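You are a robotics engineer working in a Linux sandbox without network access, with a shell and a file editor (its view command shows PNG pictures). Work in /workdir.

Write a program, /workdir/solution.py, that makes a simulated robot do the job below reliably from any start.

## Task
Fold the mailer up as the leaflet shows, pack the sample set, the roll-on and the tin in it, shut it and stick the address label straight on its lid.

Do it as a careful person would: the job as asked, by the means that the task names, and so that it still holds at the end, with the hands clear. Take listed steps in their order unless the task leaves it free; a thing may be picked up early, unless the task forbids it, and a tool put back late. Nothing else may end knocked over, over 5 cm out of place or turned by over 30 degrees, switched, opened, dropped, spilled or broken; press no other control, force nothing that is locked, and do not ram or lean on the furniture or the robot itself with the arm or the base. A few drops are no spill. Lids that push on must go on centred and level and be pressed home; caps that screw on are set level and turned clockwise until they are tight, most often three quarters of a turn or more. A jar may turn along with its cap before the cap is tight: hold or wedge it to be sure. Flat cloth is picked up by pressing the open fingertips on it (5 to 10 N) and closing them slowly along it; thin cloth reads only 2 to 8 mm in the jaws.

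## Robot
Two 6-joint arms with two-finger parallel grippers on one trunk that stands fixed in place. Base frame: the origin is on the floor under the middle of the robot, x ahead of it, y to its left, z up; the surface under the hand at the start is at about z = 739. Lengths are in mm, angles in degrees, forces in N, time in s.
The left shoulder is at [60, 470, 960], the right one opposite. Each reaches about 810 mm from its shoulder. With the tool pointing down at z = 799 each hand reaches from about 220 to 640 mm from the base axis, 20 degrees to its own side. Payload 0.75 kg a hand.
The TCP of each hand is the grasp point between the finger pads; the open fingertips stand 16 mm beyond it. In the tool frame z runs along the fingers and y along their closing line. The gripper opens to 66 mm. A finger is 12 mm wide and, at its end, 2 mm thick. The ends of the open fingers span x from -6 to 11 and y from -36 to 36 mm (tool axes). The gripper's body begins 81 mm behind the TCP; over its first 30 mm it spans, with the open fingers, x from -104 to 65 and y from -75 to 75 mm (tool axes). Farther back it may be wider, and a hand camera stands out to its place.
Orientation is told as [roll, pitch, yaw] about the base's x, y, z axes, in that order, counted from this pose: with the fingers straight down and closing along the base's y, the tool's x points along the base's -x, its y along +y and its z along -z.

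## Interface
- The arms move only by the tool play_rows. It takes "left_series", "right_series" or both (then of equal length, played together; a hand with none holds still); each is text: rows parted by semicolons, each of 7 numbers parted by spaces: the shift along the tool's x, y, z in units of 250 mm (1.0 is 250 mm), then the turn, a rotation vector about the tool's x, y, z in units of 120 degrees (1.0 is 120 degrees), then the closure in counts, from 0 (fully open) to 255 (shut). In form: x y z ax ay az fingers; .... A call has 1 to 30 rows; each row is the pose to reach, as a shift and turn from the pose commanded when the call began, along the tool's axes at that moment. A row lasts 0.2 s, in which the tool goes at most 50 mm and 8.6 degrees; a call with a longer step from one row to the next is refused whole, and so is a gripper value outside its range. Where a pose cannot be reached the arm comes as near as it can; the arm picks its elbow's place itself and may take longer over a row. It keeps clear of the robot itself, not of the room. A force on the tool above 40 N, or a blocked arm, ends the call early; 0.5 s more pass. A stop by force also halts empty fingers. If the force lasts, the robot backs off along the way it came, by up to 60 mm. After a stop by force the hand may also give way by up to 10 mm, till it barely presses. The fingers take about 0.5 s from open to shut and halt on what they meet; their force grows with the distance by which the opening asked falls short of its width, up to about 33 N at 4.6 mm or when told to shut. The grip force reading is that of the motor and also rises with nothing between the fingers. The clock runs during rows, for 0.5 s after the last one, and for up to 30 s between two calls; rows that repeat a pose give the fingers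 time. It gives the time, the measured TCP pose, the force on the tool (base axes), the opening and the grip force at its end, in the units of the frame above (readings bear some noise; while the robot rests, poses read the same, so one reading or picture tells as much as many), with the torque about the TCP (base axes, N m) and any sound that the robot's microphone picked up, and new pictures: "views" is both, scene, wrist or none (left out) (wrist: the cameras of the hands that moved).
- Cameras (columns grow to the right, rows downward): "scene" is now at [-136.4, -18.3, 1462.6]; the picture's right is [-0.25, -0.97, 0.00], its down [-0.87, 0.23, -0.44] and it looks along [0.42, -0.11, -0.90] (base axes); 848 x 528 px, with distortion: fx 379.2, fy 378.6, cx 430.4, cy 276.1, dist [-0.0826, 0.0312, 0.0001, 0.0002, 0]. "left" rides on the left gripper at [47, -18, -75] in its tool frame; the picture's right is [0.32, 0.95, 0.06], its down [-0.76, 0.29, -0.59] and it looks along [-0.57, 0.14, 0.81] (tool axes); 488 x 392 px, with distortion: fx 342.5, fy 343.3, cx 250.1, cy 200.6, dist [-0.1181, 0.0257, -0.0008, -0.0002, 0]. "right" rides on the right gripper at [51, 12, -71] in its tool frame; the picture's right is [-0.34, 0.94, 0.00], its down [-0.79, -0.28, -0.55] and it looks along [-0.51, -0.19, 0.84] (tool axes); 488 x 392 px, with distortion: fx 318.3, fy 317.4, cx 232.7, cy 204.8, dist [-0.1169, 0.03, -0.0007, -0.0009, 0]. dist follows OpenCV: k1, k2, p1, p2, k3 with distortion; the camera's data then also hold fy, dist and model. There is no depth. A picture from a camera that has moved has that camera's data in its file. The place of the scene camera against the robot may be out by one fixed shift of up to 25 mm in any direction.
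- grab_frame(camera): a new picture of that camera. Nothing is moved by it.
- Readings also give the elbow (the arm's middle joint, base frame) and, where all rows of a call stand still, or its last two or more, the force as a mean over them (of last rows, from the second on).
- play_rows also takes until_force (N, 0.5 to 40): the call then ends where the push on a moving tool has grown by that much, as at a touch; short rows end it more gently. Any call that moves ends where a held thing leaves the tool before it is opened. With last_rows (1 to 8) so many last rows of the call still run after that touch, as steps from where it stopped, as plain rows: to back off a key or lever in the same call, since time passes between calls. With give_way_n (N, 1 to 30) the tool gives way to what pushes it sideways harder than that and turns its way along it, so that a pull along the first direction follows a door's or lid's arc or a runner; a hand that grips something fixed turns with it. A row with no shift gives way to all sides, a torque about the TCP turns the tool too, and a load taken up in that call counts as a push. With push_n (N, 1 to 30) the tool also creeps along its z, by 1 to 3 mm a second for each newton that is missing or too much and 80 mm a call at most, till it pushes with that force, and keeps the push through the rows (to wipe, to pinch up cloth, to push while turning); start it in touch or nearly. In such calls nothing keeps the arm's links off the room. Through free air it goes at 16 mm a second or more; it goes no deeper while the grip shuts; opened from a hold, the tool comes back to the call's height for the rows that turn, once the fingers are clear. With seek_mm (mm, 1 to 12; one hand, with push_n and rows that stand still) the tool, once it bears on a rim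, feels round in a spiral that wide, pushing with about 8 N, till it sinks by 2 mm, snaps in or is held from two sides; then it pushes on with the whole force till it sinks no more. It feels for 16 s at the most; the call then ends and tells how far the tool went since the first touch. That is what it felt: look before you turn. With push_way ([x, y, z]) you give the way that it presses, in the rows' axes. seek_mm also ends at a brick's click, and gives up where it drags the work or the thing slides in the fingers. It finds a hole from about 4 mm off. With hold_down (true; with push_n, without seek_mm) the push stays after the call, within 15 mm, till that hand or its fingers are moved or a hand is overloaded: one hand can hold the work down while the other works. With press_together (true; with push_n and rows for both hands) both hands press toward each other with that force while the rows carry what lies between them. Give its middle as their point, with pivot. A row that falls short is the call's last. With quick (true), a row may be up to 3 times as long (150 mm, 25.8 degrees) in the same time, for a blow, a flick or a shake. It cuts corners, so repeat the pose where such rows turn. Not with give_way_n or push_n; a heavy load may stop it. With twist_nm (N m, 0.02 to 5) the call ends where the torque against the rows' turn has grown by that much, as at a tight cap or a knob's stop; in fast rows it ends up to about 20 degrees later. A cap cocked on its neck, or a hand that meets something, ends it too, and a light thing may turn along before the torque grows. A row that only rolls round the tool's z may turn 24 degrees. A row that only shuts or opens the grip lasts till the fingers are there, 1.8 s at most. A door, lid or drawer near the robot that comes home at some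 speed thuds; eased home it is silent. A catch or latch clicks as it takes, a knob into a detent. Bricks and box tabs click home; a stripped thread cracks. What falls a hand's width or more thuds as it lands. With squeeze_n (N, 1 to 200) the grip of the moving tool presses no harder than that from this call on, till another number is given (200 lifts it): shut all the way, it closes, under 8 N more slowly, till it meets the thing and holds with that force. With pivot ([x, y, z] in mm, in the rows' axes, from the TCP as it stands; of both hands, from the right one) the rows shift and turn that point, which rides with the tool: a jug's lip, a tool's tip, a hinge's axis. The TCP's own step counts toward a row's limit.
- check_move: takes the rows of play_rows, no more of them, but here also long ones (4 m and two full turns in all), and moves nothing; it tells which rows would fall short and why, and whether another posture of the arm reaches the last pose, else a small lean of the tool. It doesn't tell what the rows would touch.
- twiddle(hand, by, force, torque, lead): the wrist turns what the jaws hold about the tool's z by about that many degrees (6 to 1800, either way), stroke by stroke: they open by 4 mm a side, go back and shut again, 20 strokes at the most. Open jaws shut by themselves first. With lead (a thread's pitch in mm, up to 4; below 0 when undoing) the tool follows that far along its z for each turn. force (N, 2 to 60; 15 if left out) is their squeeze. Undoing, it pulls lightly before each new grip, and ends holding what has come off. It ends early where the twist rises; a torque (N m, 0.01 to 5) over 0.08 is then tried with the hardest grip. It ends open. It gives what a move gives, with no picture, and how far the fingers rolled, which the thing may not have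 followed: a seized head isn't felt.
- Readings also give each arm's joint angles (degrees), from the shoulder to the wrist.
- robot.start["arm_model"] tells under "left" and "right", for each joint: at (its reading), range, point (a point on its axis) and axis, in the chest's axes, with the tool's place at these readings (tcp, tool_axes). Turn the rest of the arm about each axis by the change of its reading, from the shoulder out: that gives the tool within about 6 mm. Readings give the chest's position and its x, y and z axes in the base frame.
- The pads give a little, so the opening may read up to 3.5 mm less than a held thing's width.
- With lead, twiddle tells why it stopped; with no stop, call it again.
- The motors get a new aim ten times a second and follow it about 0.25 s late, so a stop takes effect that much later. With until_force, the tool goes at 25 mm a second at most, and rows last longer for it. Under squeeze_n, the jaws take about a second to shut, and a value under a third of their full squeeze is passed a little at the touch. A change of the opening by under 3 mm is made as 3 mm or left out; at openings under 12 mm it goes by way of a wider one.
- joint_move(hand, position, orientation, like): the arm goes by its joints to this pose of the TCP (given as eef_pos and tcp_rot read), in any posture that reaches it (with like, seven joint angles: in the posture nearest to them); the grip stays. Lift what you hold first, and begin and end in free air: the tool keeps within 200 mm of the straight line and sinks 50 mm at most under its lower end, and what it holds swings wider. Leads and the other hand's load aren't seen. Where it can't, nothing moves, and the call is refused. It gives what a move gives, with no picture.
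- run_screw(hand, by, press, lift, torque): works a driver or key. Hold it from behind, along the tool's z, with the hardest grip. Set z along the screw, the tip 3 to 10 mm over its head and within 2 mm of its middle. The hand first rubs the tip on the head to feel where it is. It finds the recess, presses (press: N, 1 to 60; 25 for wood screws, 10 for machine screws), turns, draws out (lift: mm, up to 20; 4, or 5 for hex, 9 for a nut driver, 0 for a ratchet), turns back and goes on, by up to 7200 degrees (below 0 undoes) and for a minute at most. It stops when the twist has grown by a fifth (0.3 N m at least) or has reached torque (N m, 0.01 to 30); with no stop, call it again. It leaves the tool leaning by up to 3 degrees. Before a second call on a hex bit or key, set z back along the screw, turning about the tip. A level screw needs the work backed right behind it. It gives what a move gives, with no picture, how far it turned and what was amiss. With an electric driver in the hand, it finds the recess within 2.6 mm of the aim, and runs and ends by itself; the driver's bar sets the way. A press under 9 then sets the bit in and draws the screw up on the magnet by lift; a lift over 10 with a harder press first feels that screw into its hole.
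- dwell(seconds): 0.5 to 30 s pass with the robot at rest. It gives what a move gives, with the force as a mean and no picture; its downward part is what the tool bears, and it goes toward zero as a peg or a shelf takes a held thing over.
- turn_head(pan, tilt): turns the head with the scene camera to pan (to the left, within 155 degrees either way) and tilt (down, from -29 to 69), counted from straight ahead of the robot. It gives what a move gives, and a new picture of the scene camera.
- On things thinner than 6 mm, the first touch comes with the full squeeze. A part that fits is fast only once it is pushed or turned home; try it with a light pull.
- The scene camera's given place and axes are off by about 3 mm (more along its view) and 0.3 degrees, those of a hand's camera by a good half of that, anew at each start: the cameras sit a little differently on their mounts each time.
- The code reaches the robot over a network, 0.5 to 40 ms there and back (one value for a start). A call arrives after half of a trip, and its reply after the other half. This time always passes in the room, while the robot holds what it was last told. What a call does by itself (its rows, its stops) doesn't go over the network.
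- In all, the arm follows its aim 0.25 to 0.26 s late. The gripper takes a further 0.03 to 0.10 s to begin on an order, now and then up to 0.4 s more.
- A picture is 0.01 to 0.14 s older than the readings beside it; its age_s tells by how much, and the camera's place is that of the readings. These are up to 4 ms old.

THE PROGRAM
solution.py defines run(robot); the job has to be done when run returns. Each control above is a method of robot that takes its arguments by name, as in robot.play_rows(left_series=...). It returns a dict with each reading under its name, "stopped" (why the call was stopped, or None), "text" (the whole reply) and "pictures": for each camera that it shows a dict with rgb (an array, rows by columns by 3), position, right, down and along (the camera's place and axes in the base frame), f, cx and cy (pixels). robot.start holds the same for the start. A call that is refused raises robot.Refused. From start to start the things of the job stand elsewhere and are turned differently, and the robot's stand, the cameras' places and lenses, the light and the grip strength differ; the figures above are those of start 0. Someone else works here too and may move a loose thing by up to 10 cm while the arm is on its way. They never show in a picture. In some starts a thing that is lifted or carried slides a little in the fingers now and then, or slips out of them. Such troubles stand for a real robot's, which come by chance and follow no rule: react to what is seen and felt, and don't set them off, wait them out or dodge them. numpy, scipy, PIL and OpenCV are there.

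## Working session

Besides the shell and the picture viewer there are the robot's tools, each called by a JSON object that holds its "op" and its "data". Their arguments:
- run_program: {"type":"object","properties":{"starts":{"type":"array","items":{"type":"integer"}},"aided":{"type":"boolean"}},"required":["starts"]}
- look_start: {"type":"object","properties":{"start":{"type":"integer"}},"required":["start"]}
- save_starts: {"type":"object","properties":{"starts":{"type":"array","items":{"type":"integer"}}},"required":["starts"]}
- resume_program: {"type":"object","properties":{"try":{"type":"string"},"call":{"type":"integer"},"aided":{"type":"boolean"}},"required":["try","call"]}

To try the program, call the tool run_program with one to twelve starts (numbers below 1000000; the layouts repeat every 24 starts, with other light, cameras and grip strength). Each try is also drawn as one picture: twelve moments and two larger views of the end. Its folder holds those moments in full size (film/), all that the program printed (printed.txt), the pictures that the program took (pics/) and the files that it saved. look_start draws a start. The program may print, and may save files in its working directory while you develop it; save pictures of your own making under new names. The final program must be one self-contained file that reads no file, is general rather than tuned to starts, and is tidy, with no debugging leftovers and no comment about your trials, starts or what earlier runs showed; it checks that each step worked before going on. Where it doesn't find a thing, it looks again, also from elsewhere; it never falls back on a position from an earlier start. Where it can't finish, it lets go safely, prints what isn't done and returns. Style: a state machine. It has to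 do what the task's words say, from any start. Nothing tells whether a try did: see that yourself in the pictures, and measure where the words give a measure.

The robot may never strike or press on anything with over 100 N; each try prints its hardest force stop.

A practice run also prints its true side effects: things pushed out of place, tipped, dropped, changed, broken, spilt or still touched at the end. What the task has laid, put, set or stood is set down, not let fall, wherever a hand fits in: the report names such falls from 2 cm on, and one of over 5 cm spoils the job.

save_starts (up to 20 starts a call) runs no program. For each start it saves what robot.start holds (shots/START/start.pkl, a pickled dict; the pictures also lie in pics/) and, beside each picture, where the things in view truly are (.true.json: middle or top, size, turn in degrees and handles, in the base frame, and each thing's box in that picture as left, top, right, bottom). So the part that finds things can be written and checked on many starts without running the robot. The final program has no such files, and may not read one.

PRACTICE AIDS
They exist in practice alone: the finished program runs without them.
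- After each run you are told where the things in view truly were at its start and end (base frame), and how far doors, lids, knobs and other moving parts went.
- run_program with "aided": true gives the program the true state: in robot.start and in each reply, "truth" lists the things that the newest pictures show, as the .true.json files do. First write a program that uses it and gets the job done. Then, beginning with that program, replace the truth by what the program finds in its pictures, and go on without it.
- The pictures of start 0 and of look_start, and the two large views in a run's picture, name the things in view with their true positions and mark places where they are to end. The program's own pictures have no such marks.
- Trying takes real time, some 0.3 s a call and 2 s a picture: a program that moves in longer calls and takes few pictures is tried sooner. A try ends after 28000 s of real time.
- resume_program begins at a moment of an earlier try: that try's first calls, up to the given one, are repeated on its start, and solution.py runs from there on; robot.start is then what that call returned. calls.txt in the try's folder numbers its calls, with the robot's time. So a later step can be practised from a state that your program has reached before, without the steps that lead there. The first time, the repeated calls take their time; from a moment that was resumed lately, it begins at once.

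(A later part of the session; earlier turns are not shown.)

```bash
cd /workdir && ls -R runs | head -40 && cut -c1-600 runs/002_start0/printed.txt | grep -v "^{'name" | head -60; cat runs/002_start0/calls.txt
```

```text
runs:
002_start0

runs/002_start0:
calls.txt
film
film.png
pics
printed.txt
solution.py

runs/002_start0/film:
00_0s.png
01_0s.png
02_1s.png
03_1s.png
04_1s.png
05_3s.png
06_3s.png
07_14s.png
08_14s.png
09_14s.png
10_14s.png
11_14s.png

runs/002_start0/pics:
000_left.json
000_left.png
000_right.json
000_right.png
000_scene.json
000_scene.png
001_scene.json
001_scene.png
002_right.json
002_right.png
002_scene.json
002_scene.png
006_left.json
006_left.png
/workdir/runs/002_start0 ['.link', 'solution.py', 'printed.txt', 'pics']
['stopped', 'text', 'time_s', 'left_eef_pos', 'left_tcp_rot', 'left_force', 'left_wrist_torque', 'left_opening', 'left_gripper_force', 'left_joint angles', 'left_elbow', 'right_eef_pos', 'right_tcp_rot', 'right_force', 'right_wrist_torque', 'right_opening', 'right_gripper_force', 'right_joint angles', 'right_elbow', 'chest position', 'chest axes', 'head pan, tilt', 'truth', 'pictures', 'arm_model']
time_s: 1.2
left_eef_pos: [407.0, 250.1, 967.4]
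left_tcp_rot: [0.7, 1.2, -0.1]
left_force: [-0.9, 1.0, -0.2]
left_wrist_torque: [-0.03, -0.07, 0.01]
left_opening: 66.0
left_gripper_force: 0.0
left_joint angles: [32.3, 12.8, 0.0, 91.1, 0.1, 77.6, 32.2]
left_elbow: [165.1, 402.8, 1239.1]
right_eef_pos: [336.3, -105.0, 1016.1]
right_tcp_rot: [-0.8, 0.8, 0.3]
right_force: [1.4, 4.1, 1.6]
right_wrist_torque: [-0.1, 0.04, -0.01]
right_opening: 66.0
right_gripper_force: 0.1
right_joint angles: [52.8, 20.7, 0.0, 70.1, 0.1, 90.4, 52.5]
right_elbow: [158.0, -341.0, 1220.2]
chest position: [-0.1, -0.0, 960.2]
chest axes: [[1.0, 0.0, 0.0], [0.0, 1.0, 0.0], [0.0, 0.0, 1.0]]
head pan, tilt: [0.0, 55.0] 1.6321990489959717
{'position': array([-1.2050e+02, -1.0000e-01,  1.4752e+03]), 'right': array([-5.e-04, -1.e+00,  0.e+00]), 'down': array([-8.188e-01,  4.000e-04, -5.741e-01]), 'along': array([ 5.741e-01, -3.000e-04, -8.188e-01]), 'f': 379.2, 'cx': 430.4, 'cy': 276.1, 'fy': 378.6, 'dist': array([-0.0826,  0.0312,  0.0001,  0.0002,  0.    ]), 'model': 'radial', 'age_s': 0.116, 'rgb': (528, 848, 3)}
time_s: 3.1
left_eef_pos: [407.0, 250.1, 967.4]
left_tcp_rot: [0.7, 1.3, -0.1]
left_force: [-1.0, 0.7, -0.8]
left_wrist_torque: [-0.01, -0.05, 0.01]
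left_opening: 66.0
left_gripper_force: 0.0
left_joint angles: [32.3, 12.8, 0.0, 91.1, 0.1, 77.6, 32.2]
left_elbow: [165.1, 402.8, 1239.1]
right_eef_pos: [340.0, -365.4, 1020.3]
right_tcp_rot: [-0.1, 1.1, 0.1]
right_force: [4.9, 2.7, 1.0]
right_wrist_torque: [-0.02, 0.05, -0.05]
right_opening: 66.0
right_gripper_force: 0.0
right_joint angles: [20.3, -10.1, 0.0, 108.9, 0.3, 82.4, 20.1]
right_elbow: [66.1, -468.0, 1265.9]
right joints allow a turn about the tool's z of: [150.0, -190.0]
chest position: [-0.1, -0.0, 960.2]
chest axes: [[1.0, 0.0, 0.0], [0.0, 1.0, 0.0], [0.0, 0.0, 1.0]]
head pan, tilt: [0.0, 55.0] 2.396303653717041
['stopped', 'text', 'time_s', 'left_eef_pos', 'left_tcp_rot', 'left_force', 'left_wrist_torque', 'left_opening', 'left_gripper_force', 'left_joint angles', 'left_elbow', 'right_eef_pos', 'right_tcp_rot', 'right_force', 'right_wrist_torque', 'right_opening', 'right_gripper_force', 'right_joint angles', 'right_elbow', "right joints allow a turn about the tool's z of", 'chest position', 'chest axes', 'head pan, tilt', 'truth', 'pictures']
{'stopped': None, 'text': 'right hand would fall short: row 1 (row 1: the arm is stretched; short by 632.0 mm and 0.0 degrees; no clear posture reaches the last pose from here)', 'right hand would fall short': 'row 1 (row 1: the arm is stretched; short by 632.0 mm and 0.0 degrees; no clear posture reaches the last pose from here)', 'truth': [{'name': 'mailer', 'centre': [309.0, -64.0, 741.0], 'size': [196.0, 118.0, 3.0], 'yaw': -104.0, 'tilt': 0, 'foot_top_z': [739.0, 742.0]}, {'name': 'sample set', 'centre': [464.0, 198.0, 747.0], 'size': [85.0, 52.0, 16.0], 'yaw': 57.0, 'tilt': 0, 'foot_top_
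time_s: 13.7
left_eef_pos: [406.9, 250.1, 967.4]
left_tcp_rot: [0.7, 1.3, -0.1]
left_force: [-1.3, 0.2, -0.5]
left_mean force: [-1.22, 0.7, -0.4]
left_wrist_torque: [0.0, -0.09, 0.0]
left_opening: 66.0
left_gripper_force: 0.1
left_joint angles: [32.3, 12.8, 0.0, 91.1, 0.1, 77.6, 32.2]
left_elbow: [165.1, 402.8, 1239.1]
right_eef_pos: [339.6, -365.6, 1020.1]
right_tcp_rot: [-0.1, 1.2, 0.2]
right_force: [4.1, 1.8, 1.1]
right_mean force: [4.68, 2.26, 1.48]
1 1.2 s turn_head
2 3.1 s play_rows
3 3.2 s check_move
4 13.7 s dwell
5 13.7 s grab_frame
```

```bash
mkdir -p /workdir/dev /workdir/q && cd /workdir && cat > dev/core.py <<'E'
import math
import time

import cv2
import numpy as np
from scipy.optimize import least_squares
from scipy.spatial.transform import Rotation

SIDES = {"left": 1, "right": -1}
TOOL_DOWN = np.diag([-1.0, 1.0, -1.0])
FULL_OPENING = 66.0


# ---------------------------------------------------------------- geometry

def vec(*values):
    return np.array(values, float)


def unit(v):
    v = np.asarray(v, float)
    return v / np.linalg.norm(v)


def turn(axis, degrees):
    if isinstance(axis, str):
        axis = np.eye(3)["xyz".index(axis)]
    return Rotation.from_rotvec(unit(axis) * math.radians(degrees)).as_matrix()


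def pose(position=(0, 0, 0), axes=None):
    T = np.eye(4)
    T[:3, 3] = position
    if axes is not None:
        T[:3, :3] = axes
    return T


def inverse(T):
    return pose(-T[:3, :3].T @ T[:3, 3], T[:3, :3].T)


def apply(T, points):
    return np.asarray(points, float) @ T[:3, :3].T + T[:3, 3]


def rotvec(R):
    return Rotation.from_matrix(R).as_rotvec(degrees=True)


def from_rotvec(v):
    return Rotation.from_rotvec(v, degrees=True).as_matrix()


def blend(A, B, t):
    swing = rotvec(A[:3, :3].T @ B[:3, :3])
    return pose(A[:3, 3] * (1 - t) + B[:3, 3] * t, A[:3, :3] @ from_rotvec(swing * t))


def gap(A, B):
    """Distance (mm) and angle (degrees) between two poses."""
    return np.linalg.norm(A[:3, 3] - B[:3, 3]), np.linalg.norm(rotvec(A[:3, :3].T @ B[:3, :3]))


def wrap(degrees, period=360.0):
    return (degrees + period / 2) % period - period / 2


def read_pose(reply, side):
    axes = Rotation.from_euler("xyz", reply[side + "_tcp_rot"], degrees=True).as_matrix()
    return pose(reply[side + "_eef_pos"], axes @ TOOL_DOWN)


class Picture:
    """One camera picture with its lens and its place."""

    def __init__(self, data):
        self.rgb = np.ascontiguousarray(data["rgb"], dtype=np.uint8)
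        self.K = np.array([[data["f"], 0, data["cx"]], [0, data.get("fy", data["f"]), data["cy"]], [0, 0, 1.0]])
        self.dist = np.array(data.get("dist", np.zeros(5)), float)
        axes = np.column_stack([data["right"], data["down"], data["along"]])
        self.T = pose(data["position"], Rotation.from_matrix(axes).as_matrix())

    def project(self, points, T=None):
        p = apply(inverse(self.T if T is None else T), points)
        z = np.maximum(p[..., 2], 1.0)
        x, y = p[..., 0] / z, p[..., 1] / z
        k1, k2, p1, p2, _ = self.dist
        r2 = np.minimum(x * x + y * y, 3.0)
        g = 1 + k1 * r2 + k2 * r2 * r2
        xd = x * g + 2 * p1 * x * y + p2 * (r2 + 2 * x * x)
        yd = y * g + p1 * (r2 + 2 * y * y) + 2 * p2 * x * y
        return np.stack([self.K[0, 0] * xd + self.K[0, 2], self.K[1, 1] * yd + self.K[1, 2]], -1)

    def rays(self, pixels):
        pixels = np.asarray(pixels, float)
        stop = (cv2.TERM_CRITERIA_COUNT, 20, 0)
        n = cv2.undistortPointsIter(pixels.reshape(-1, 1, 2), self.K, self.dist, None, None, stop).reshape(-1, 2)
        rays = np.column_stack([n, np.ones(len(n))]) @ self.T[:3, :3].T
        return rays.reshape(pixels.shape[:-1] + (3,))

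    def on_level(self, pixels, z):
        rays = self.rays(pixels)
        return self.T[:3, 3] + rays * ((z - self.T[2, 3]) / rays[..., 2:])

    def flatten(self, plane, xs, ys):
        """The picture laid onto the xy plane of a frame (rows follow x), and where it is valid."""
        gx, gy = np.meshgrid(xs, ys, indexing="ij")
        points = apply(plane, np.stack([gx, gy, np.zeros_like(gx)], -1))
        px = self.project(points).astype(np.float32)
        flat = cv2.remap(self.rgb, px[..., 0], px[..., 1], cv2.INTER_LINEAR)
        return flat, self.holds(px) & ((points - self.T[:3, 3]) @ self.T[:3, 2] > 20)

    def holds(self, px, margin=1):
        h, w = self.rgb.shape[:2]
        return (px[..., 0] >= margin) & (px[..., 0] <= w - 1 - margin) & (px[..., 1] >= margin) & (px[..., 1] <= h - 1 - margin)


class Kinematics:
    """One arm's joints, from the model that the robot gives."""

    def __init__(self, start, side):
        model = start["arm_model"][side]
        chest = pose(start["chest position"], Rotation.from_matrix(np.array(start["chest axes"]).T).as_matrix())
        self.used = [i for i, (lo, hi) in enumerate(model["range"]) if hi > lo]
        self.at = np.array(model["at"])[self.used]
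        self.range = np.array(model["range"])[self.used]
        self.points = apply(chest, np.array(model["point"])[self.used])
        self.axes = np.array([unit(chest[:3, :3] @ model["axis"][i]) for i in self.used])
        self.tool = chest @ pose(model["tcp"], Rotation.from_matrix(np.array(model["tool_axes"]).T).as_matrix())

    def forward(self, q):
        """The tool's pose, and each joint's point and axis."""
        M = np.eye(4)
        points, axes = [], []
        for point, axis, angle in zip(self.points, self.axes, np.radians(q - self.at)):
            points.append(apply(M, point))
            axes.append(M[:3, :3] @ axis)
            R = cv2.Rodrigues(axis * angle)[0]
            M = M @ pose(point - R @ point, R)
        return M @ self.tool, np.array(points), np.array(axes)

    def solve(self, T, q):
        """Joint angles near q for a tool pose, and by how much they miss it."""
        q = np.array(q, float)
        for _ in range(60):
            now, points, axes = self.forward(q)
            miss = np.r_[T[:3, 3] - now[:3, 3], 200 * cv2.Rodrigues(T[:3, :3] @ now[:3, :3].T)[0].ravel()]
            if np.linalg.norm(miss) < 0.05:
                break
            J = np.vstack([np.cross(axes, now[:3, 3] - points).T, 200 * axes.T])
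            step = np.degrees(np.linalg.solve(J.T @ J + 30 * np.eye(len(q)), J.T @ miss))
            q = np.clip(q + step * min(1, 20 / np.abs(step).max()), *self.range.T)
        return q, np.linalg.norm(miss)
E
cat > dev/lab.py <<'E'
# exploration helpers (development only)
from core import *
import pickle, os
def tool(zdir, ydir):
    z=unit(zdir); y=np.array(ydir,float); y=unit(y-z*(y@z)); return np.column_stack([np.cross(y,z),y,z])
def toolx(zdir, xdir):
    z=unit(zdir); x=np.array(xdir,float); x=unit(x-z*(x@z)); return np.column_stack([x,np.cross(z,x),z])
class Lab:
    def __init__(s, robot):
        s.robot=robot; s.r=robot.start; s.n=0; s.truth={}
        s.cmd={h:read_pose(s.r,h) for h in SIDES}; s.grip={h:0 for h in SIDES}
        s.kin={h:Kinematics(robot.start,h) for h in SIDES} if 'arm_model' in robot.start else None
        s.note(s.r)
    def note(s,r):
        if 'left_eef_pos' in r: s.r=r
        s.fresh=set()
        for t in r.get('truth',[]): s.truth[t['name']]=t; s.fresh.add(t['name'])
        if r.get('stopped'): print('STOPPED',r['stopped'])
        return r
    def at(s,h): return read_pose(s.r,h)
    def jm(s,h,T,like=None):
        e=Rotation.from_matrix(T[:3,:3]@TOOL_DOWN).as_euler('xyz',degrees=True)
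        kw={} if like is None else dict(like=list(like))
        s.note(s.robot.joint_move(hand=h,position=[float(x) for x in T[:3,3]],orientation=[float(x) for x in e],**kw)); s.cmd[h]=T.copy()
    def move(s,left=None,right=None,gl=None,gr=None,speed=200,hold=0,**kw):
        paths={h:(p if isinstance(p,list) else [p]) for h,p in (('left',left),('right',right)) if p is not None}
        for h,g in (('left',gl),('right',gr)):
            if g is not None:
                s.grip[h]=g; paths.setdefault(h,[s.cmd[h]])
        N=max(len(p) for p in paths.values())
        for p in paths.values(): p+= [p[-1]]*(N-len(p))
        rows={h:[] for h in paths}; last=dict(s.cmd)
        for i in range(N):
            n=1
            for h in paths:
                d,a=gap(last[h],paths[h][i]); n=max(n,math.ceil(d/(speed*.2)),math.ceil(a/8.3))
            for h in paths:
                rows[h]+=[blend(last[h],paths[h][i],(k+1)/n) for k in range(n)]; last[h]=paths[h][i]
        for h in rows: rows[h]+=[rows[h][-1]]*hold
        M=len(next(iter(rows.values())))
        for a in range(0,M,30):
            args={}
            for h in rows:
                I=inverse(s.cmd[h]); txt=[]
                for T in rows[h][a:a+30]:
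                    D=I@T; txt.append(' '.join('%.6f'%x for x in np.r_[D[:3,3]/250,rotvec(D[:3,:3])/120])+' %d'%s.grip[h])
                args[h+'_series']=';'.join(txt)
            r=s.note(s.robot.play_rows(**args,**kw))
            for h in rows: s.cmd[h]=rows[h][a:a+30][-1] if not r['stopped'] else s.at(h)
            ex=[k for k in r if not k.startswith(('left_','right_','chest','head','time','text','truth','pictures','stopped')) and 'allow a turn' not in k]
            if ex: print('EXTRA',{k:r[k] for k in ex})
            if r['stopped']: break
        return r
    def snap(s,cam,name=None):
        r=s.note(s.robot.grab_frame(camera=cam)); d=r['pictures'][cam]; s.n+=1
        name=name or f'{s.n:03d}_{cam}'
        pickle.dump(dict(pic=d,cam=cam,r={k:v for k,v in s.r.items() if k!='pictures'},cmd=dict(s.cmd),truth=dict(s.truth)),open(f'k_{name}.pkl','wb'))
        cv2.imwrite(f'k_{name}.png',d['rgb'][...,::-1]); return Picture(d)
    def box(s):
        m=s.truth['mailer']; return pose([m['centre'][0],m['centre'][1],m['foot_top_z'][0]],turn('z',m['yaw']+90))
    def st(s,h):
        T=s.at(h); c=s.cmd[h]
        print(h,'at',T[:3,3].round(1),'err',(T[:3,3]-c[:3,3]).round(1),rotvec(T[:3,:3]@c[:3,:3].T).round(1),'F',s.r[h+'_force'],'op',s.r[h+'_opening'],'q',np.delete(s.r[h+'_joint angles'],2).round().astype(int).tolist())
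    def ang(s):
        m=s.truth['mailer']
        print('t',s.r['time_s'],m['centre'],m['yaw'],m['tilt'],' '.join(''.join(w[0] for w in n.split()[1:])+':%d'%round(t['now']) for n,t in s.truth.items() if 'now' in t and n in s.fresh and abs(t['now'])>0.6))
E
cat > solution.py <<'E'
import os, sys, time, traceback, io, contextlib, glob
sys.path.insert(0,'/workdir/dev')
def run(robot):
    env={'robot':robot}
    exec('from lab import *\nnp.set_printoptions(suppress=True,precision=2,linewidth=200)\nL=Lab(robot)',env)
    idle=time.time()
    while time.time()-idle<150:
        fs=sorted(glob.glob('/workdir/q/*.cmd'))
        fs=[f for f in fs if not os.path.exists(os.path.basename(f)+'.out')]
        if not fs:
            import select; select.select([],[],[],0.2); continue
        src=open(fs[0]).read(); buf=io.StringIO()
        with contextlib.redirect_stdout(buf):
            try: exec(src,env)
            except Exception: traceback.print_exc(file=buf)
        open(os.path.basename(fs[0])+'.out','w').write(buf.getvalue())
        if env.get('END'): return
        idle=time.time()
E
cat > q/001.cmd <<'E'
L.note(robot.turn_head(pan=0,tilt=55))
B=L.box()
L.jm('right',pose([340,-400,1000],TOOL_DOWN)); L.jm('left',pose([340,400,1000],TOOL_DOWN))
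L.st('right'); L.st('left')
L.snap('scene')
# calibration views
for h,s in SIDES.items():
    for p,z,x in [((400,s*100-40,1000),(0,0,-1),(-1,0,0)),((400,s*60-40,900),(0,0,-1),(-1,0,0)),((380,s*100-40,950),(0,-s*.3,-1),(0,-s,0)),((380,s*60-40,850),(0,-s*.6,-1),(0,-s,0)),((420,s*100-40,950),(0.3,-s*.3,-1),(1,-s*.3,0)),((330,s*160-40,900),(0.3,-s*1,-1),(0.3,-s,0))]:
        L.move(**{h:pose(p,toolx(z,x))}); L.st(h); L.snap(h)
    L.snap('scene')
    L.move(**{h:pose([340,s*400,1000],toolx((0,0,-1),(0,-s,0)))})
E
```

```text
(no output)
```

{"op": "run_program", "data": {"starts": [0], "aided": true}}

```text
start 0: the program ran to its end; ended at 31 s after 32 calls; force stops 0; side effects: none; picture: runs/003_start0/film.png
truly, at the start (base frame, mm): mailer middle [309.0, -64.0, 741.0], turned -104.0 degrees; sample set middle [464.0, 198.0, 747.0], turned 57.0 degrees; mailer inside top [313.0, -65.0, 742.0], turned -104.0 degrees; roll-on middle [317.0, 266.0, 748.0], turned -45.0 degrees; tin middle [563.0, 298.0, 747.0], turned 45.0 degrees; address label middle [395.0, -345.0, 815.0], turned -109.0 degrees; mailer left inner wall middle [359.0, 141.0, 741.0], turned to 0.0 degrees (shut 90.0, open 0.0); mailer left wall top middle [350.0, 104.0, 741.0], turned to 0.0 degrees (shut 90.0, open 0.0); mailer back wall middle [401.0, -86.0, 741.0], turned to -0.0 degrees (shut 90.0, open 0.0); mailer right back ear middle [370.0, -204.0, 741.0], turned to 0.0 degrees (shut 90.0, open 0.0); mailer right outer wall middle [277.0, -194.0, 741.0], turned to -0.0 degrees (shut 90.0, open 0.0); mailer left outer wall middle [341.0, 66.0, 741.0], turned to -0.0 degrees (shut 90.0, open 0.0); mailer right wall top middle [268.0, -232.0, 741.0], turned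 to 0.0 degrees (shut 90.0, open 0.0); mailer front wall middle [217.0, -41.0, 741.0], turned to 0.0 degrees (shut 90.0, open 0.0); mailer lid middle [491.0, -108.0, 741.0], turned to -0.0 degrees (shut 90.0, open 0.0); mailer left back ear middle [428.0, 32.0, 741.0], turned to 0.0 degrees (shut 90.0, open 0.0)
truly, at the end (base frame, mm): mailer middle [309.0, -64.0, 741.0], turned -104.0 degrees; sample set middle [464.0, 198.0, 747.0], turned 57.0 degrees; mailer inside top [313.0, -65.0, 742.0], turned -104.0 degrees; roll-on middle [317.0, 266.0, 748.0], turned -45.0 degrees; tin middle [563.0, 298.0, 747.0], turned 45.0 degrees; address label middle [395.0, -345.0, 815.0], turned -109.0 degrees; label feeder middle [436.0, -359.0, 777.0], turned -109.0 degrees; mailer right lid wing middle [464.0, -219.0, 741.0], turned to 0.0 degrees (shut 90.0, open 0.0); mailer right back ear middle [370.0, -204.0, 741.0], turned to 0.0 degrees (shut 90.0, open 0.0); mailer right inner wall middle [258.0, -269.0, 741.0], turned to 0.0 degrees (shut 90.0, open 0.0); face cloth middle [332.0, -625.0, 765.0], its own corners [[304.0, -567.0, 744.0], [364.0, -664.0, 747.0], [397.0, -727.0, 744.0], [369.0, -579.0, 776.0]], 23% lying open; mailer right wall top middle [268.0, -232.0, 741.0], turned to 0.0 degrees (shut 90.0, open 0.0); mailer right outer wall middle [277.0, -194.0, 741.0], turned to -0.0 degrees (shut 90.0, open 0.0); mailer left inner wall middle [359.0, 141.0, 741.0], turned to 0.0 degrees (shut 90.0, open 0.0); mailer lid middle [491.0, -108.0, 741.0], turned to -0.0 degrees (shut 90.0, open 0.0); mailer left wall top middle [350.0, 104.0, 741.0], turned to 0.0 degrees (shut 90.0, open 0.0)
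truly, parts that move: mailer left inner wall turns from 90 (shut) to 0 (open) degrees: 0 at the start, 0 to 0 on the way, 0 at the end; mailer left wall top turns from 90 (shut) to 0 (open) degrees: 0 at the start, 0 to 0 on the way, 0 at the end; mailer back wall turns from 90 (shut) to 0 (open) degrees: -0 at the start, -0 to -0 on the way, -0 at the end; mailer right back ear turns from 90 (shut) to 0 (open) degrees: 0 at the start, 0 to 0 on the way, 0 at the end; mailer right outer wall turns from 90 (shut) to 0 (open) degrees: -0 at the start, -0 to -0 on the way, -0 at the end; mailer left outer wall turns from 90 (shut) to 0 (open) degrees: -0 at the start, -0 to -0 on the way, -0 at the end; mailer right wall top turns from 90 (shut) to 0 (open) degrees: 0 at the start, 0 to 0 on the way, 0 at the end; mailer front wall turns from 90 (shut) to 0 (open) degrees: 0 at the start, 0 to 0 on the way, 0 at the end
```

```bash
cd /workdir && cat runs/003_start0/001.cmd.out && cat > dev/mont.py <<'E'
import sys, cv2, numpy as np, os
# usage: mont.py cols width files...
cols=int(sys.argv[1]); w=int(sys.argv[2]); ims=[]
for f in sys.argv[3:]:
    crop=None
    if '@' in f: f,c=f.split('@'); crop=[int(x) for x in c.split(',')]
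    a=cv2.imread(f)
    if crop is None and os.environ.get('CROP') and a.shape[1]>700: crop=[int(x) for x in os.environ['CROP'].split(',')]
    if crop: a=a[crop[1]:crop[3],crop[0]:crop[2]]
    a=cv2.resize(a,(w,int(a.shape[0]*w/a.shape[1])),interpolation=cv2.INTER_AREA if w<a.shape[1] else cv2.INTER_CUBIC)
    cv2.putText(a,os.path.basename(f)[:-4],(3,14),0,0.5,(0,255,255),1); ims.append(a)
h=max(a.shape[0] for a in ims)
ims=[np.pad(a,((0,h-a.shape[0]),(0,0),(0,0))) for a in ims]
while len(ims)%cols: ims.append(ims[0]*0)
cv2.imwrite('/workdir/pics/m.png',np.vstack([np.hstack(ims[i:i+cols]) for i in range(0,len(ims),cols)]))
E
python3 dev/mont.py 4 440 runs/003_start0/k_*.png
```

```text
right at [ 339.9 -398.1  994.2] err [-0.1  1.9 -5.8] [-0.3  1.   0.1] F [4.6, 1.1, 1.5] op 66.0 q [14, -11, 115, 0, 77, 14]
left at [339.8 398.5 994.7] err [-0.2 -1.5 -5.3] [0.2 1.1 0.1] F [4.4, -2.2, 1.4] op 66.0 q [14, -11, 115, 0, 77, 14]
left at [397.5  64.  989.2] err [ -2.5   4.  -10.8] [ 1.2  0.9 -0.1] F [-7.3, 8.3, -3.3] op 66.0 q [50, 39, 44, 0, 98, 50]
left at [400.1  25.2 892.1] err [ 0.1  5.2 -7.9] [ 0.9  0.6 -0. ] F [-2.5, 2.8, 1.1] op 66.0 q [53, 49, 45, 0, 87, 53]
left at [377.4  59.2 932.3] err [ -2.6  -0.8 -17.7] [ 1.6  1.1 -1.1] F [5.8, -6.4, 1.4] op 66.0 q [48, 28, 76, 12, 66, 133]
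left at [377.5  20.8 844.6] err [-2.5  0.8 -5.4] [ 0.8  0.4 -0.7] F [0.9, -2.1, 2.1] op 66.0 q [48, 34, 88, 33, 40, 115]
EXTRA {'left hand out of reach, approached as far as the arm can': 'row 6 (row 6: joint 6 at its end (1 is at the shoulder); short by 9.0 mm and 6.0 degrees)'}
left at [399.1  51.5 884.5] err [-20.9  -8.5 -65.5] [  0.4  -4.2 -30. ] F [0.2, 0.8, -2.3] op 66.0 q [48, 27, 90, 12, 40, 175]
left at [360.3 137.8 845.8] err [ 30.3  17.8 -54.2] [ -0.9  -6.6 -29.9] F [1.1, -2.1, 0.6] op 66.0 q [30, 24, 116, 73, 46, 47]
right at [ 397.9 -143.9  992. ] err [-2.1 -3.9 -8. ] [-1.   0.8  0.3] F [-4.2, -5.0, -1.7] op 66.0 q [44, 24, 70, 0, 88, 44]
right at [ 400.3 -102.   895.8] err [ 0.3 -2.  -4.2] [-0.6  0.3  0.2] F [1.4, 0.5, 1.7] op 66.0 q [47, 33, 72, 0, 75, 47]
right at [ 378.2 -139.7  935.2] err [ -1.8   0.3 -14.8] [-1.5  1.1  0.9] F [4.5, 5.0, -1.1] op 66.0 q [41, 17, 93, 14, 62, 124]
right at [377.6 -99.1 845.6] err [-2.4  0.9 -4.4] [-0.8  0.2  0.5] F [0.9, 1.9, 2.3] op 66.0 q [40, 26, 103, 39, 38, 101]
EXTRA {'right hand out of reach, approached as far as the arm can': 'row 7 (row 7: joint 6 at its end (1 is at the shoulder); short by 8.0 mm and 6.0 degrees)'}
right at [ 403.8 -134.5  900.4] err [-16.2   5.5 -49.6] [-0.6 -2.7 22. ] F [0.3, 0.2, -3.0] op 66.0 q [41, 16, 103, 13, 38, 175]
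right at [ 350.2 -215.3  860.6] err [ 20.2 -15.3 -39.4] [ 0.4 -4.7 21.5] F [0.5, -0.1, 1.5] op 66.0 q [20, 14, 129, 73, 46, 45]
```

View /workdir/pics/m.png

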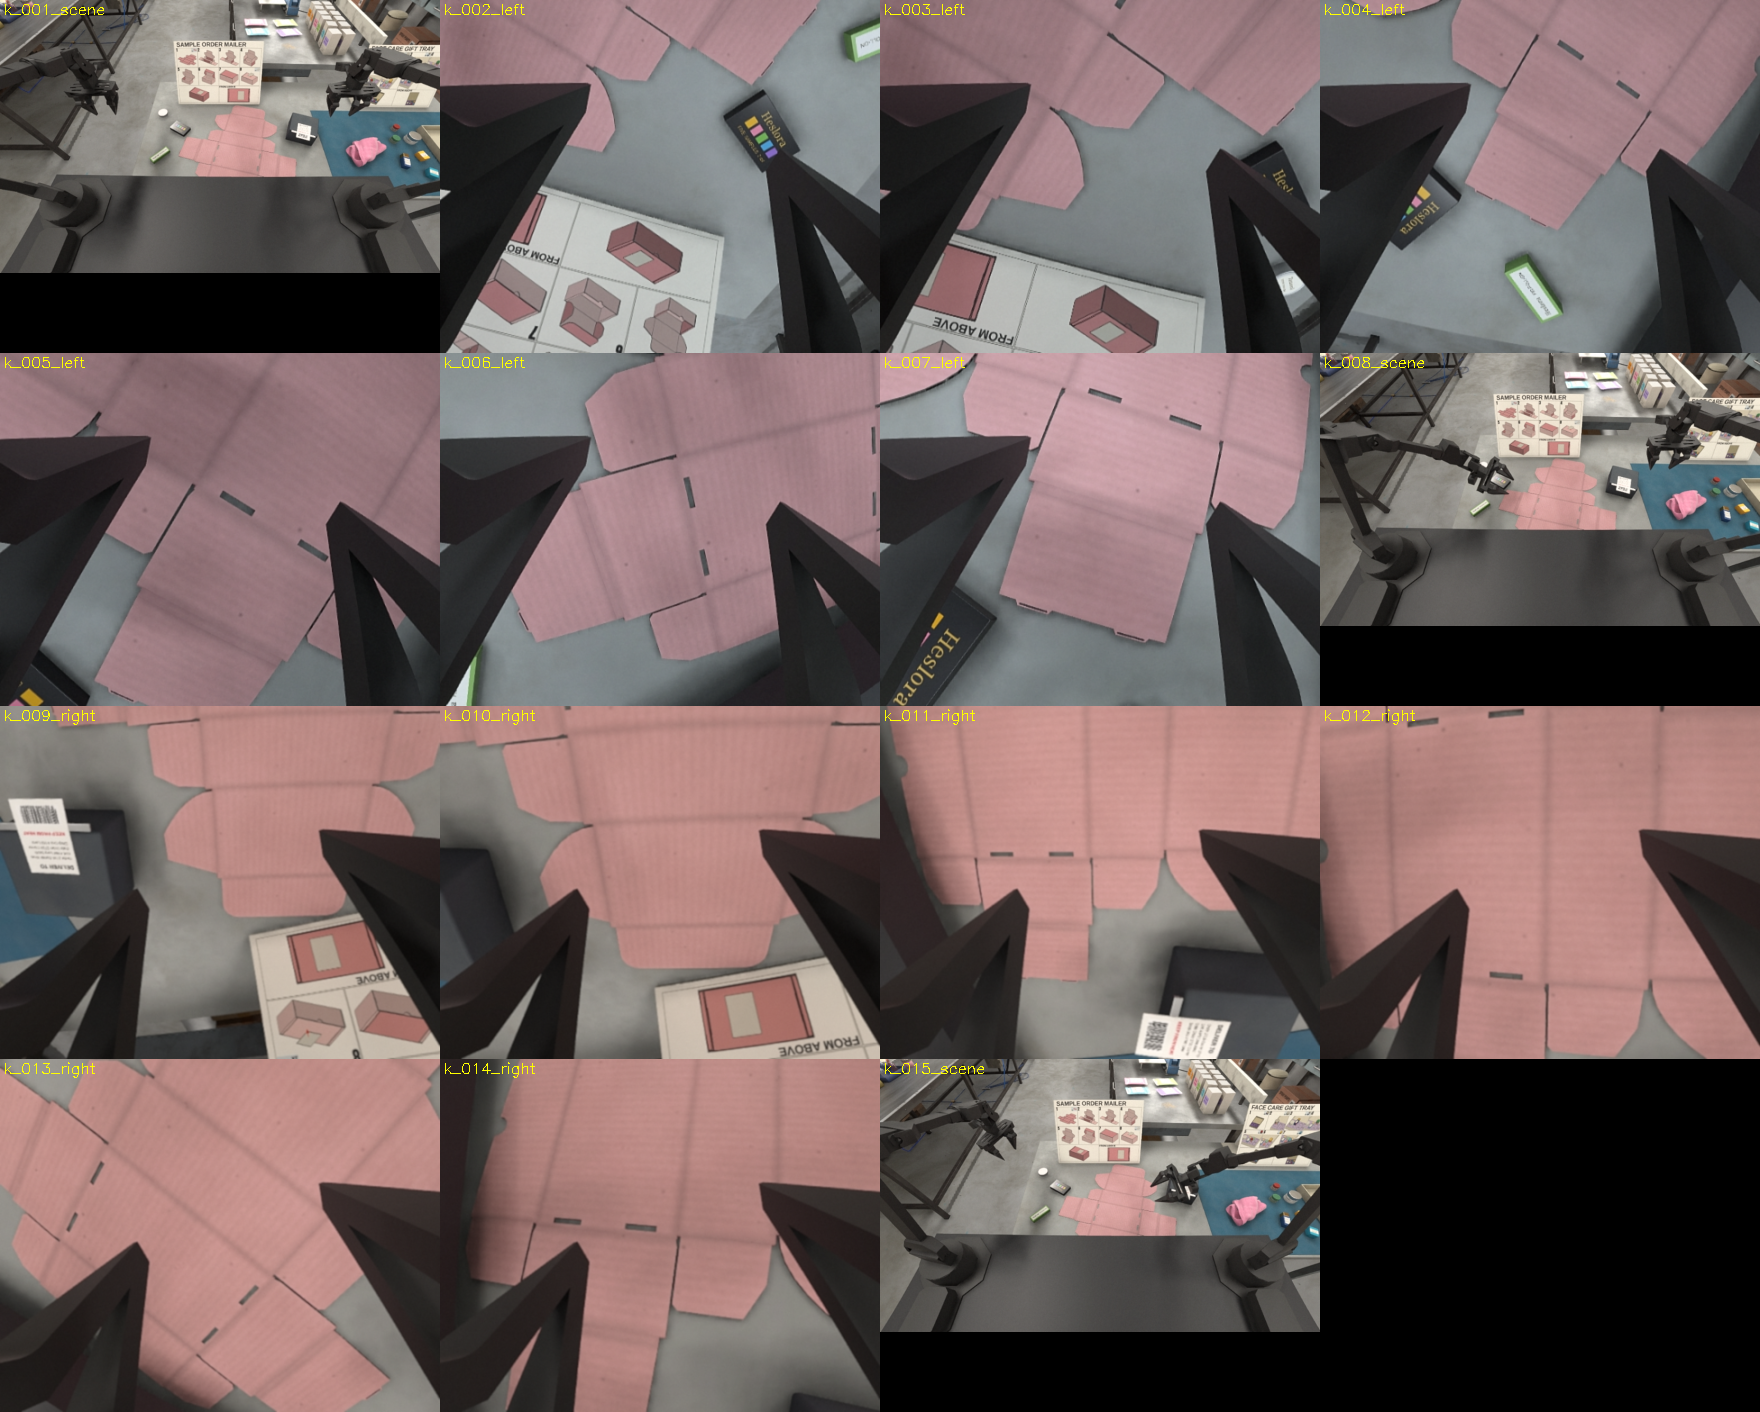

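View /workdir/runs/003_start0/film.png

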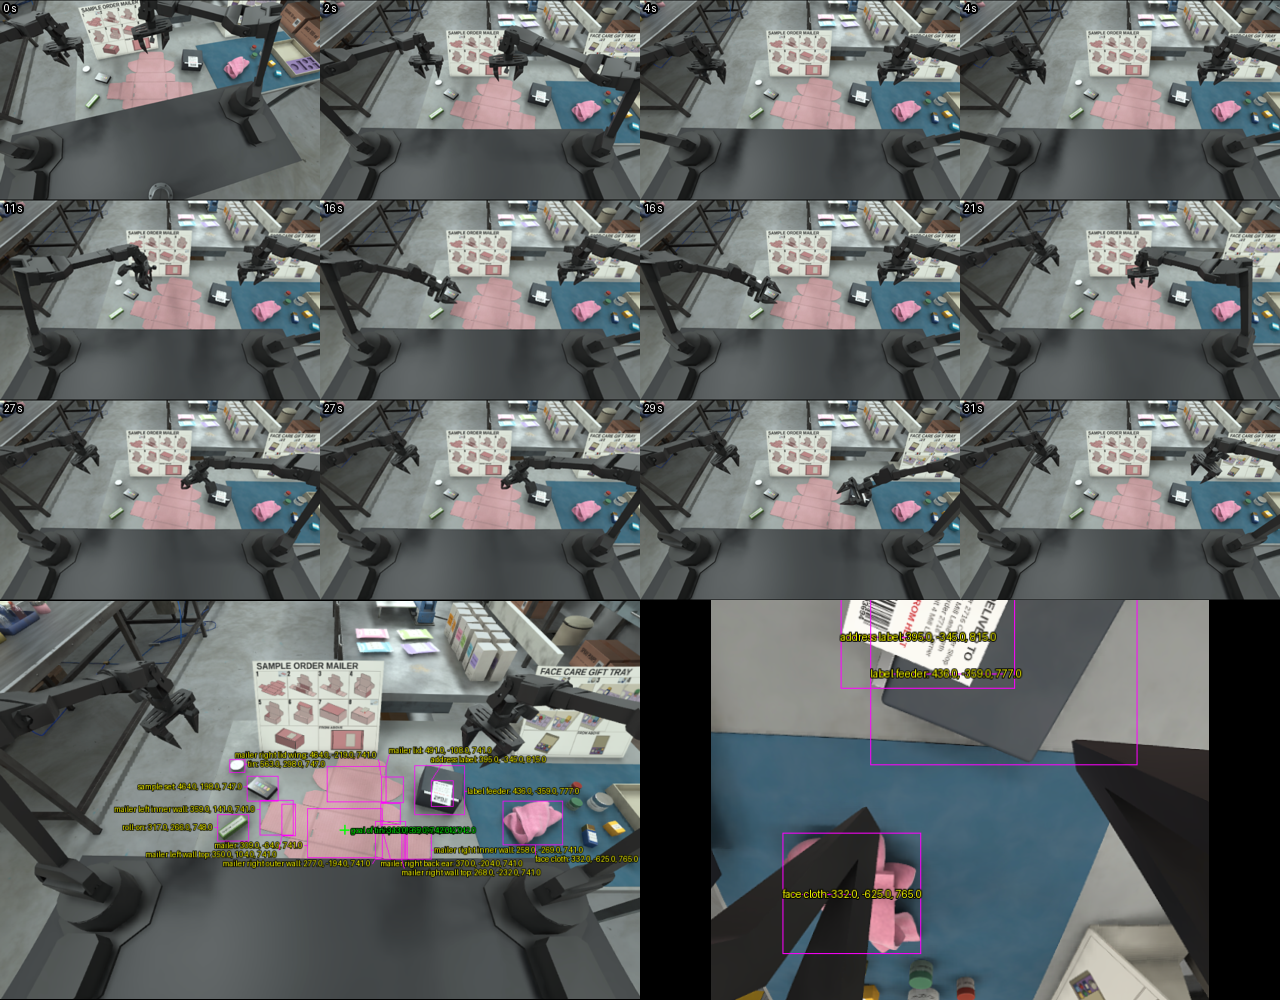

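```bash
cd /workdir && cat > dev/t1.py <<'E'
from lab import *
import json
np.set_printoptions(suppress=True,precision=1,linewidth=200)
from collections import defaultdict
acc=defaultdict(list); S=0;W=0
xs=np.arange(330,-180,-.5); ys=np.arange(290,-290,-.5)
for i in range(12):
    d=pickle.load(open(f'../shots/{i}/start.pkl','rb'))
    seen={}
    for c in ['scene','left','right']:
        for t in json.load(open(f'../shots/{i}/pics/000_{c}.true.json'))['things']: seen[t['name']]=t
    m=seen['mailer']; B=pose([m['centre'][0],m['centre'][1],m['foot_top_z'][0]],turn('z',m['yaw']+90))
    for n,t in seen.items():
        if 'pivot' in t: acc[n].append(np.r_[apply(inverse(B),t['pivot']),apply(inverse(B),t['centre']),apply(inverse(B),t.get('handles',[t['centre']])[0])])
    if 'label feeder' in seen: print(seen['label feeder'])
    p=Picture(d['pictures']['scene']); print(i,p.T[:3,3],p.K[0,0],p.rgb.shape,d['pictures']['left']['rgb'].shape,d['head pan, tilt'],d['chest position'],d['arm_model']['left']['point'][1])
    for h in SIDES:
        X=inverse(read_pose(d,h))@Picture(d['pictures'][h]).T; print('     ',h,X[:3,3],(X[:3,2]*100),X[:3,0]*100,d['pictures'][h]['f'],d[h+'_eef_pos'])
for n in acc: print(n,len(acc[n]),np.mean(acc[n],0))
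E
cd dev && python3 t1.py
```

```text
0 [-136.4  -18.3 1462.6] 379.2 (528, 848, 3) (392, 488, 3) [-14.5, 64.0] [-0.1, -0.0, 960.2] [60.0, 470.0, 0.0]
      left [ 47.  -17.8 -75. ] [-57.2  14.3  80.8] [31.5 94.7  5.5] 342.5 [407.4, 250.1, 967.4]
      right [ 50.1  10.5 -71.8] [-51.1 -19.   83.8] [-34.2  94.    0.4] 318.3 [336.1, -105.5, 1016.0]
1 [-116.5  -22.7 1483.3] 463.1 (528, 848, 3) (392, 488, 3) [-14.1, 49.8] [0.0, 0.1, 960.0] [60.0, 470.0, 0.0]
      left [ 53.4 -12.4 -73.2] [-57.5  16.3  80.2] [27.  96.3 -0.2] 315.0 [347.1, 232.6, 1065.5]
      right [ 46.5   6.2 -72.2] [-58.3 -17.7  79.3] [-28.2  95.9   0.8] 321.4 [279.8, -70.3, 1035.2]
2 [-115.7  -27.1 1485.9] 503.7 (528, 848, 3) (392, 488, 3) [-16.5, 48.2] [0.1, 0.1, 960.0] [60.0, 470.0, 0.0]
      left [ 49.6  -9.2 -74.8] [-60.7  14.4  78.2] [32.3 94.3  7.7] 292.4 [336.8, 105.1, 984.2]
      right [ 48.7   7.1 -74.4] [-57.6 -22.6  78.6] [-24.1  96.5  10.1] 272.4 [416.1, -265.3, 992.5]
3 [-143.   -23.8 1459.2] 386.7 (528, 848, 3) (392, 488, 3) [-20.4, 66.8] [-0.1, -0.2, 960.0] [60.0, 470.0, 0.0]
      left [ 57.8 -11.1 -75. ] [-60.2  19.9  77.3] [22.  97.2 -7.9] 316.6 [331.0, 123.1, 1038.3]
      right [ 50.6  17.1 -73.8] [-57.3 -11.1  81.2] [-27.5  95.9  -6.3] 292.0 [359.5, -211.0, 983.7]
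4 [-114.    -9.7 1483.6] 492.2 (528, 848, 3) (392, 488, 3) [-6.0, 49.6] [0.1, -0.1, 960.2] [60.0, 470.0, 0.0]
      left [ 50.7 -18.2 -74.1] [-49.6  20.1  84.5] [32.5 94.5 -3.4] 282.7 [331.2, 122.6, 1035.7]
      right [ 48.   15.9 -73.3] [-51.5 -18.   83.8] [-26.6  96.3   4.3] 284.2 [387.0, -152.1, 964.6]
5 [-124.7  -23.  1474. ] 432.7 (528, 848, 3) (392, 488, 3) [-15.6, 55.7] [-0.2, -0.0, 960.0] [60.0, 470.0, 0.0]
      left [ 52.5 -16.9 -71.4] [-57.7  18.4  79.6] [24.6 96.8 -4.5] 329.2 [393.9, 296.6, 1015.7]
      right [ 49.5  11.1 -72.3] [-64.1 -10.4  76. ] [-20.9  97.7  -4.3] 305.1 [282.3, -54.4, 1067.3]
6 [-111.8    3.5 1485.9] 435.4 (528, 848, 3) (392, 488, 3) [2.1, 48.2] [-0.0, 0.0, 959.9] [60.0, 470.0, 0.0]
      left [ 52.9  -8.7 -71.2] [-64.3  11.   75.8] [28.3 95.4 10.1] 296.7 [388.0, 152.6, 979.3]
      right [ 48.4  11.6 -72. ] [-64.  -11.2  76. ] [-23.3  97.1  -5.4] 303.5 [358.2, -213.5, 991.5]
7 [-132.8  -34.8 1470.5] 392.1 (528, 848, 3) (392, 488, 3) [-25.1, 58.1] [0.0, -0.1, 960.1] [60.0, 470.0, 0.0]
      left [ 46.8  -8.6 -72.9] [-57.6  20.2  79.2] [24.6 96.7 -6.8] 335.4 [281.7, 63.8, 1062.5]
      right [ 55.1  15.7 -76.4] [-60.8 -16.4  77.7] [-33.   94.2  -6. ] 313.9 [345.1, -235.3, 1059.5]
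8 [-131.2  -11.3 1465.7] 470.3 (528, 848, 3) (392, 488, 3) [-8.5, 61.6] [0.1, -0.2, 960.1] [60.0, 470.0, 0.0]
      left [ 56.   -9.3 -74.8] [-52.4  16.1  83.6] [20.5 97.7 -5.9] 320.2 [320.2, 151.9, 1057.2]
      right [ 51.2  15.9 -74.8] [-58.  -15.   80.1] [-26.6  96.4  -1.2] 289.7 [336.9, -102.4, 1031.2]
9 [-129.7  -24.8 1469.8] 523.9 (528, 848, 3) (392, 488, 3) [-17.8, 58.6] [-0.0, -0.0, 960.0] [60.0, 470.0, 0.0]
      left [ 47.3  -8.8 -70.8] [-53.    8.6  84.3] [24.8 96.7  5.7] 334.9 [370.0, 192.8, 990.6]
      right [ 47.5  12.5 -74. ] [-58.9 -22.6  77.6] [-28.9  95.6   5.9] 280.2 [332.4, -119.2, 985.1]
10 [-130.7   15.1 1466.6] 444.1 (528, 848, 3) (392, 488, 3) [11.2, 60.9] [0.0, -0.0, 960.1] [60.0, 470.0, 0.0]
      left [ 48.  -16.1 -73.7] [-61.    9.3  78.7] [26.  96.2  8.7] 284.3 [379.4, 173.1, 979.3]
      right [ 55.1   9.9 -75.3] [-59.2 -11.9  79.7] [-30.3  94.9  -8.3] 293.8 [405.7, -243.5, 1031.1]
11 [-130.7    8.  1465.7] 424.4 (528, 848, 3) (392, 488, 3) [5.9, 61.6] [-0.1, -0.1, 960.0] [60.0, 470.0, 0.0]
      left [ 52.8 -13.6 -72.8] [-57.9  18.6  79.4] [32.5 94.6  1.5] 298.3 [284.2, 53.8, 1046.7]
      right [ 47.5  11.  -74. ] [-62.8 -19.1  75.5] [-33.6  94.1  -4.1] 290.3 [398.2, -261.1, 1007.4]
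mailer left inner wall 11 [  0.1 176.2   1.5   0.2 211.4   1.5   0.2 238.4   1.5]
mailer left wall top 11 [ -0.1 169.3   1.5   0.1 173.    1.5   0.1 173.    1.5]
mailer back wall 10 [58.9  0.1  1.6 94.6  0.2  1.6 94.6  0.2  1.6]
mailer right back ear 11 [  95.2  -95.     1.5   92.9 -121.4    1.5   89.1 -141.9    1.5]
mailer right outer wall 12 [  -0.3  -98.2    1.6   -0.4 -133.8    1.6   -0.4 -133.8    1.6]
mailer left outer wall 8 [ -0.1  98.3   1.5  -0.  134.1   1.5  -0.  134.1   1.5]
mailer right wall top 11 [  -0.3 -169.1    1.6   -0.1 -172.8    1.6   -0.1 -172.8    1.6]
mailer front wall 5 [-58.7   0.3   2.  -94.1   0.3   2.  -94.1   0.3   2. ]
mailer lid 8 [129.8  -0.2   1.5 187.4  -0.2   1.5 187.4  -0.2   1.5]
mailer left back ear 6 [ 95.7  94.7   1.7  93.6 121.1   1.7  89.7 141.7   1.7]
mailer right front ear 6 [ -95.5  -94.4    1.8  -93.5 -120.9    1.8  -89.5 -141.5    1.8]
mailer right inner wall 7 [  -0.4 -175.9    1.6   -0.4 -211.     1.6   -0.3 -238.1    1.6]
mailer left front ear 3 [-95.4  94.8   1.3 -93.  121.3   1.3 -89.4 141.9   1.3]
mailer right lid wing 8 [ 185.7  -87.1    1.4  187.3 -113.6    1.4  198.4 -141.2    1.4]
mailer left lid wing 2 [186.   86.7   1.5 187.5 112.8   1.5 199.5 140.6   1.5]
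mailer tuck flap 1 [244.1  -1.2   2.  276.3  -1.4   2.  300.5  -1.5   2. ]
```

```bash
cd /workdir/dev && cat > t2.py <<'E'
from lab import *
import json
np.set_printoptions(suppress=True,precision=1,linewidth=200)
xs=np.arange(340,-160,-.5); ys=np.arange(290,-290,-.5)
out=[]
def grid(f):
    f=f[...,::-1].copy()
    for u in range(-150,340,50):
        cv2.line(f,(0,int((340-u)*2)),(1160,int((340-u)*2)),(255,0,0),1); cv2.putText(f,str(u),(0,int((340-u)*2)),0,.6,(255,0,0))
    for v in range(-250,290,50):
        cv2.line(f,(int((290-v)*2),0),(int((290-v)*2),1000),(255,0,0),1); cv2.putText(f,str(v),(int((290-v)*2),15),0,.6,(255,0,0))
    return f
for i in (9,):
    d=pickle.load(open(f'../shots/{i}/start.pkl','rb'))
    m=json.load(open(f'../shots/{i}/pics/000_scene.true.json'))['things'][0]
    B=pose([m['centre'][0],m['centre'][1],m['foot_top_z'][1]],turn('z',m['yaw']+90))
    p=Picture(d['pictures']['scene']); f,ok=p.flatten(B,xs,ys); out.append(grid(f))
cv2.imwrite('../pics/m.png',np.hstack(out))
E
python3 t2.py
```

```text
(no output)
```

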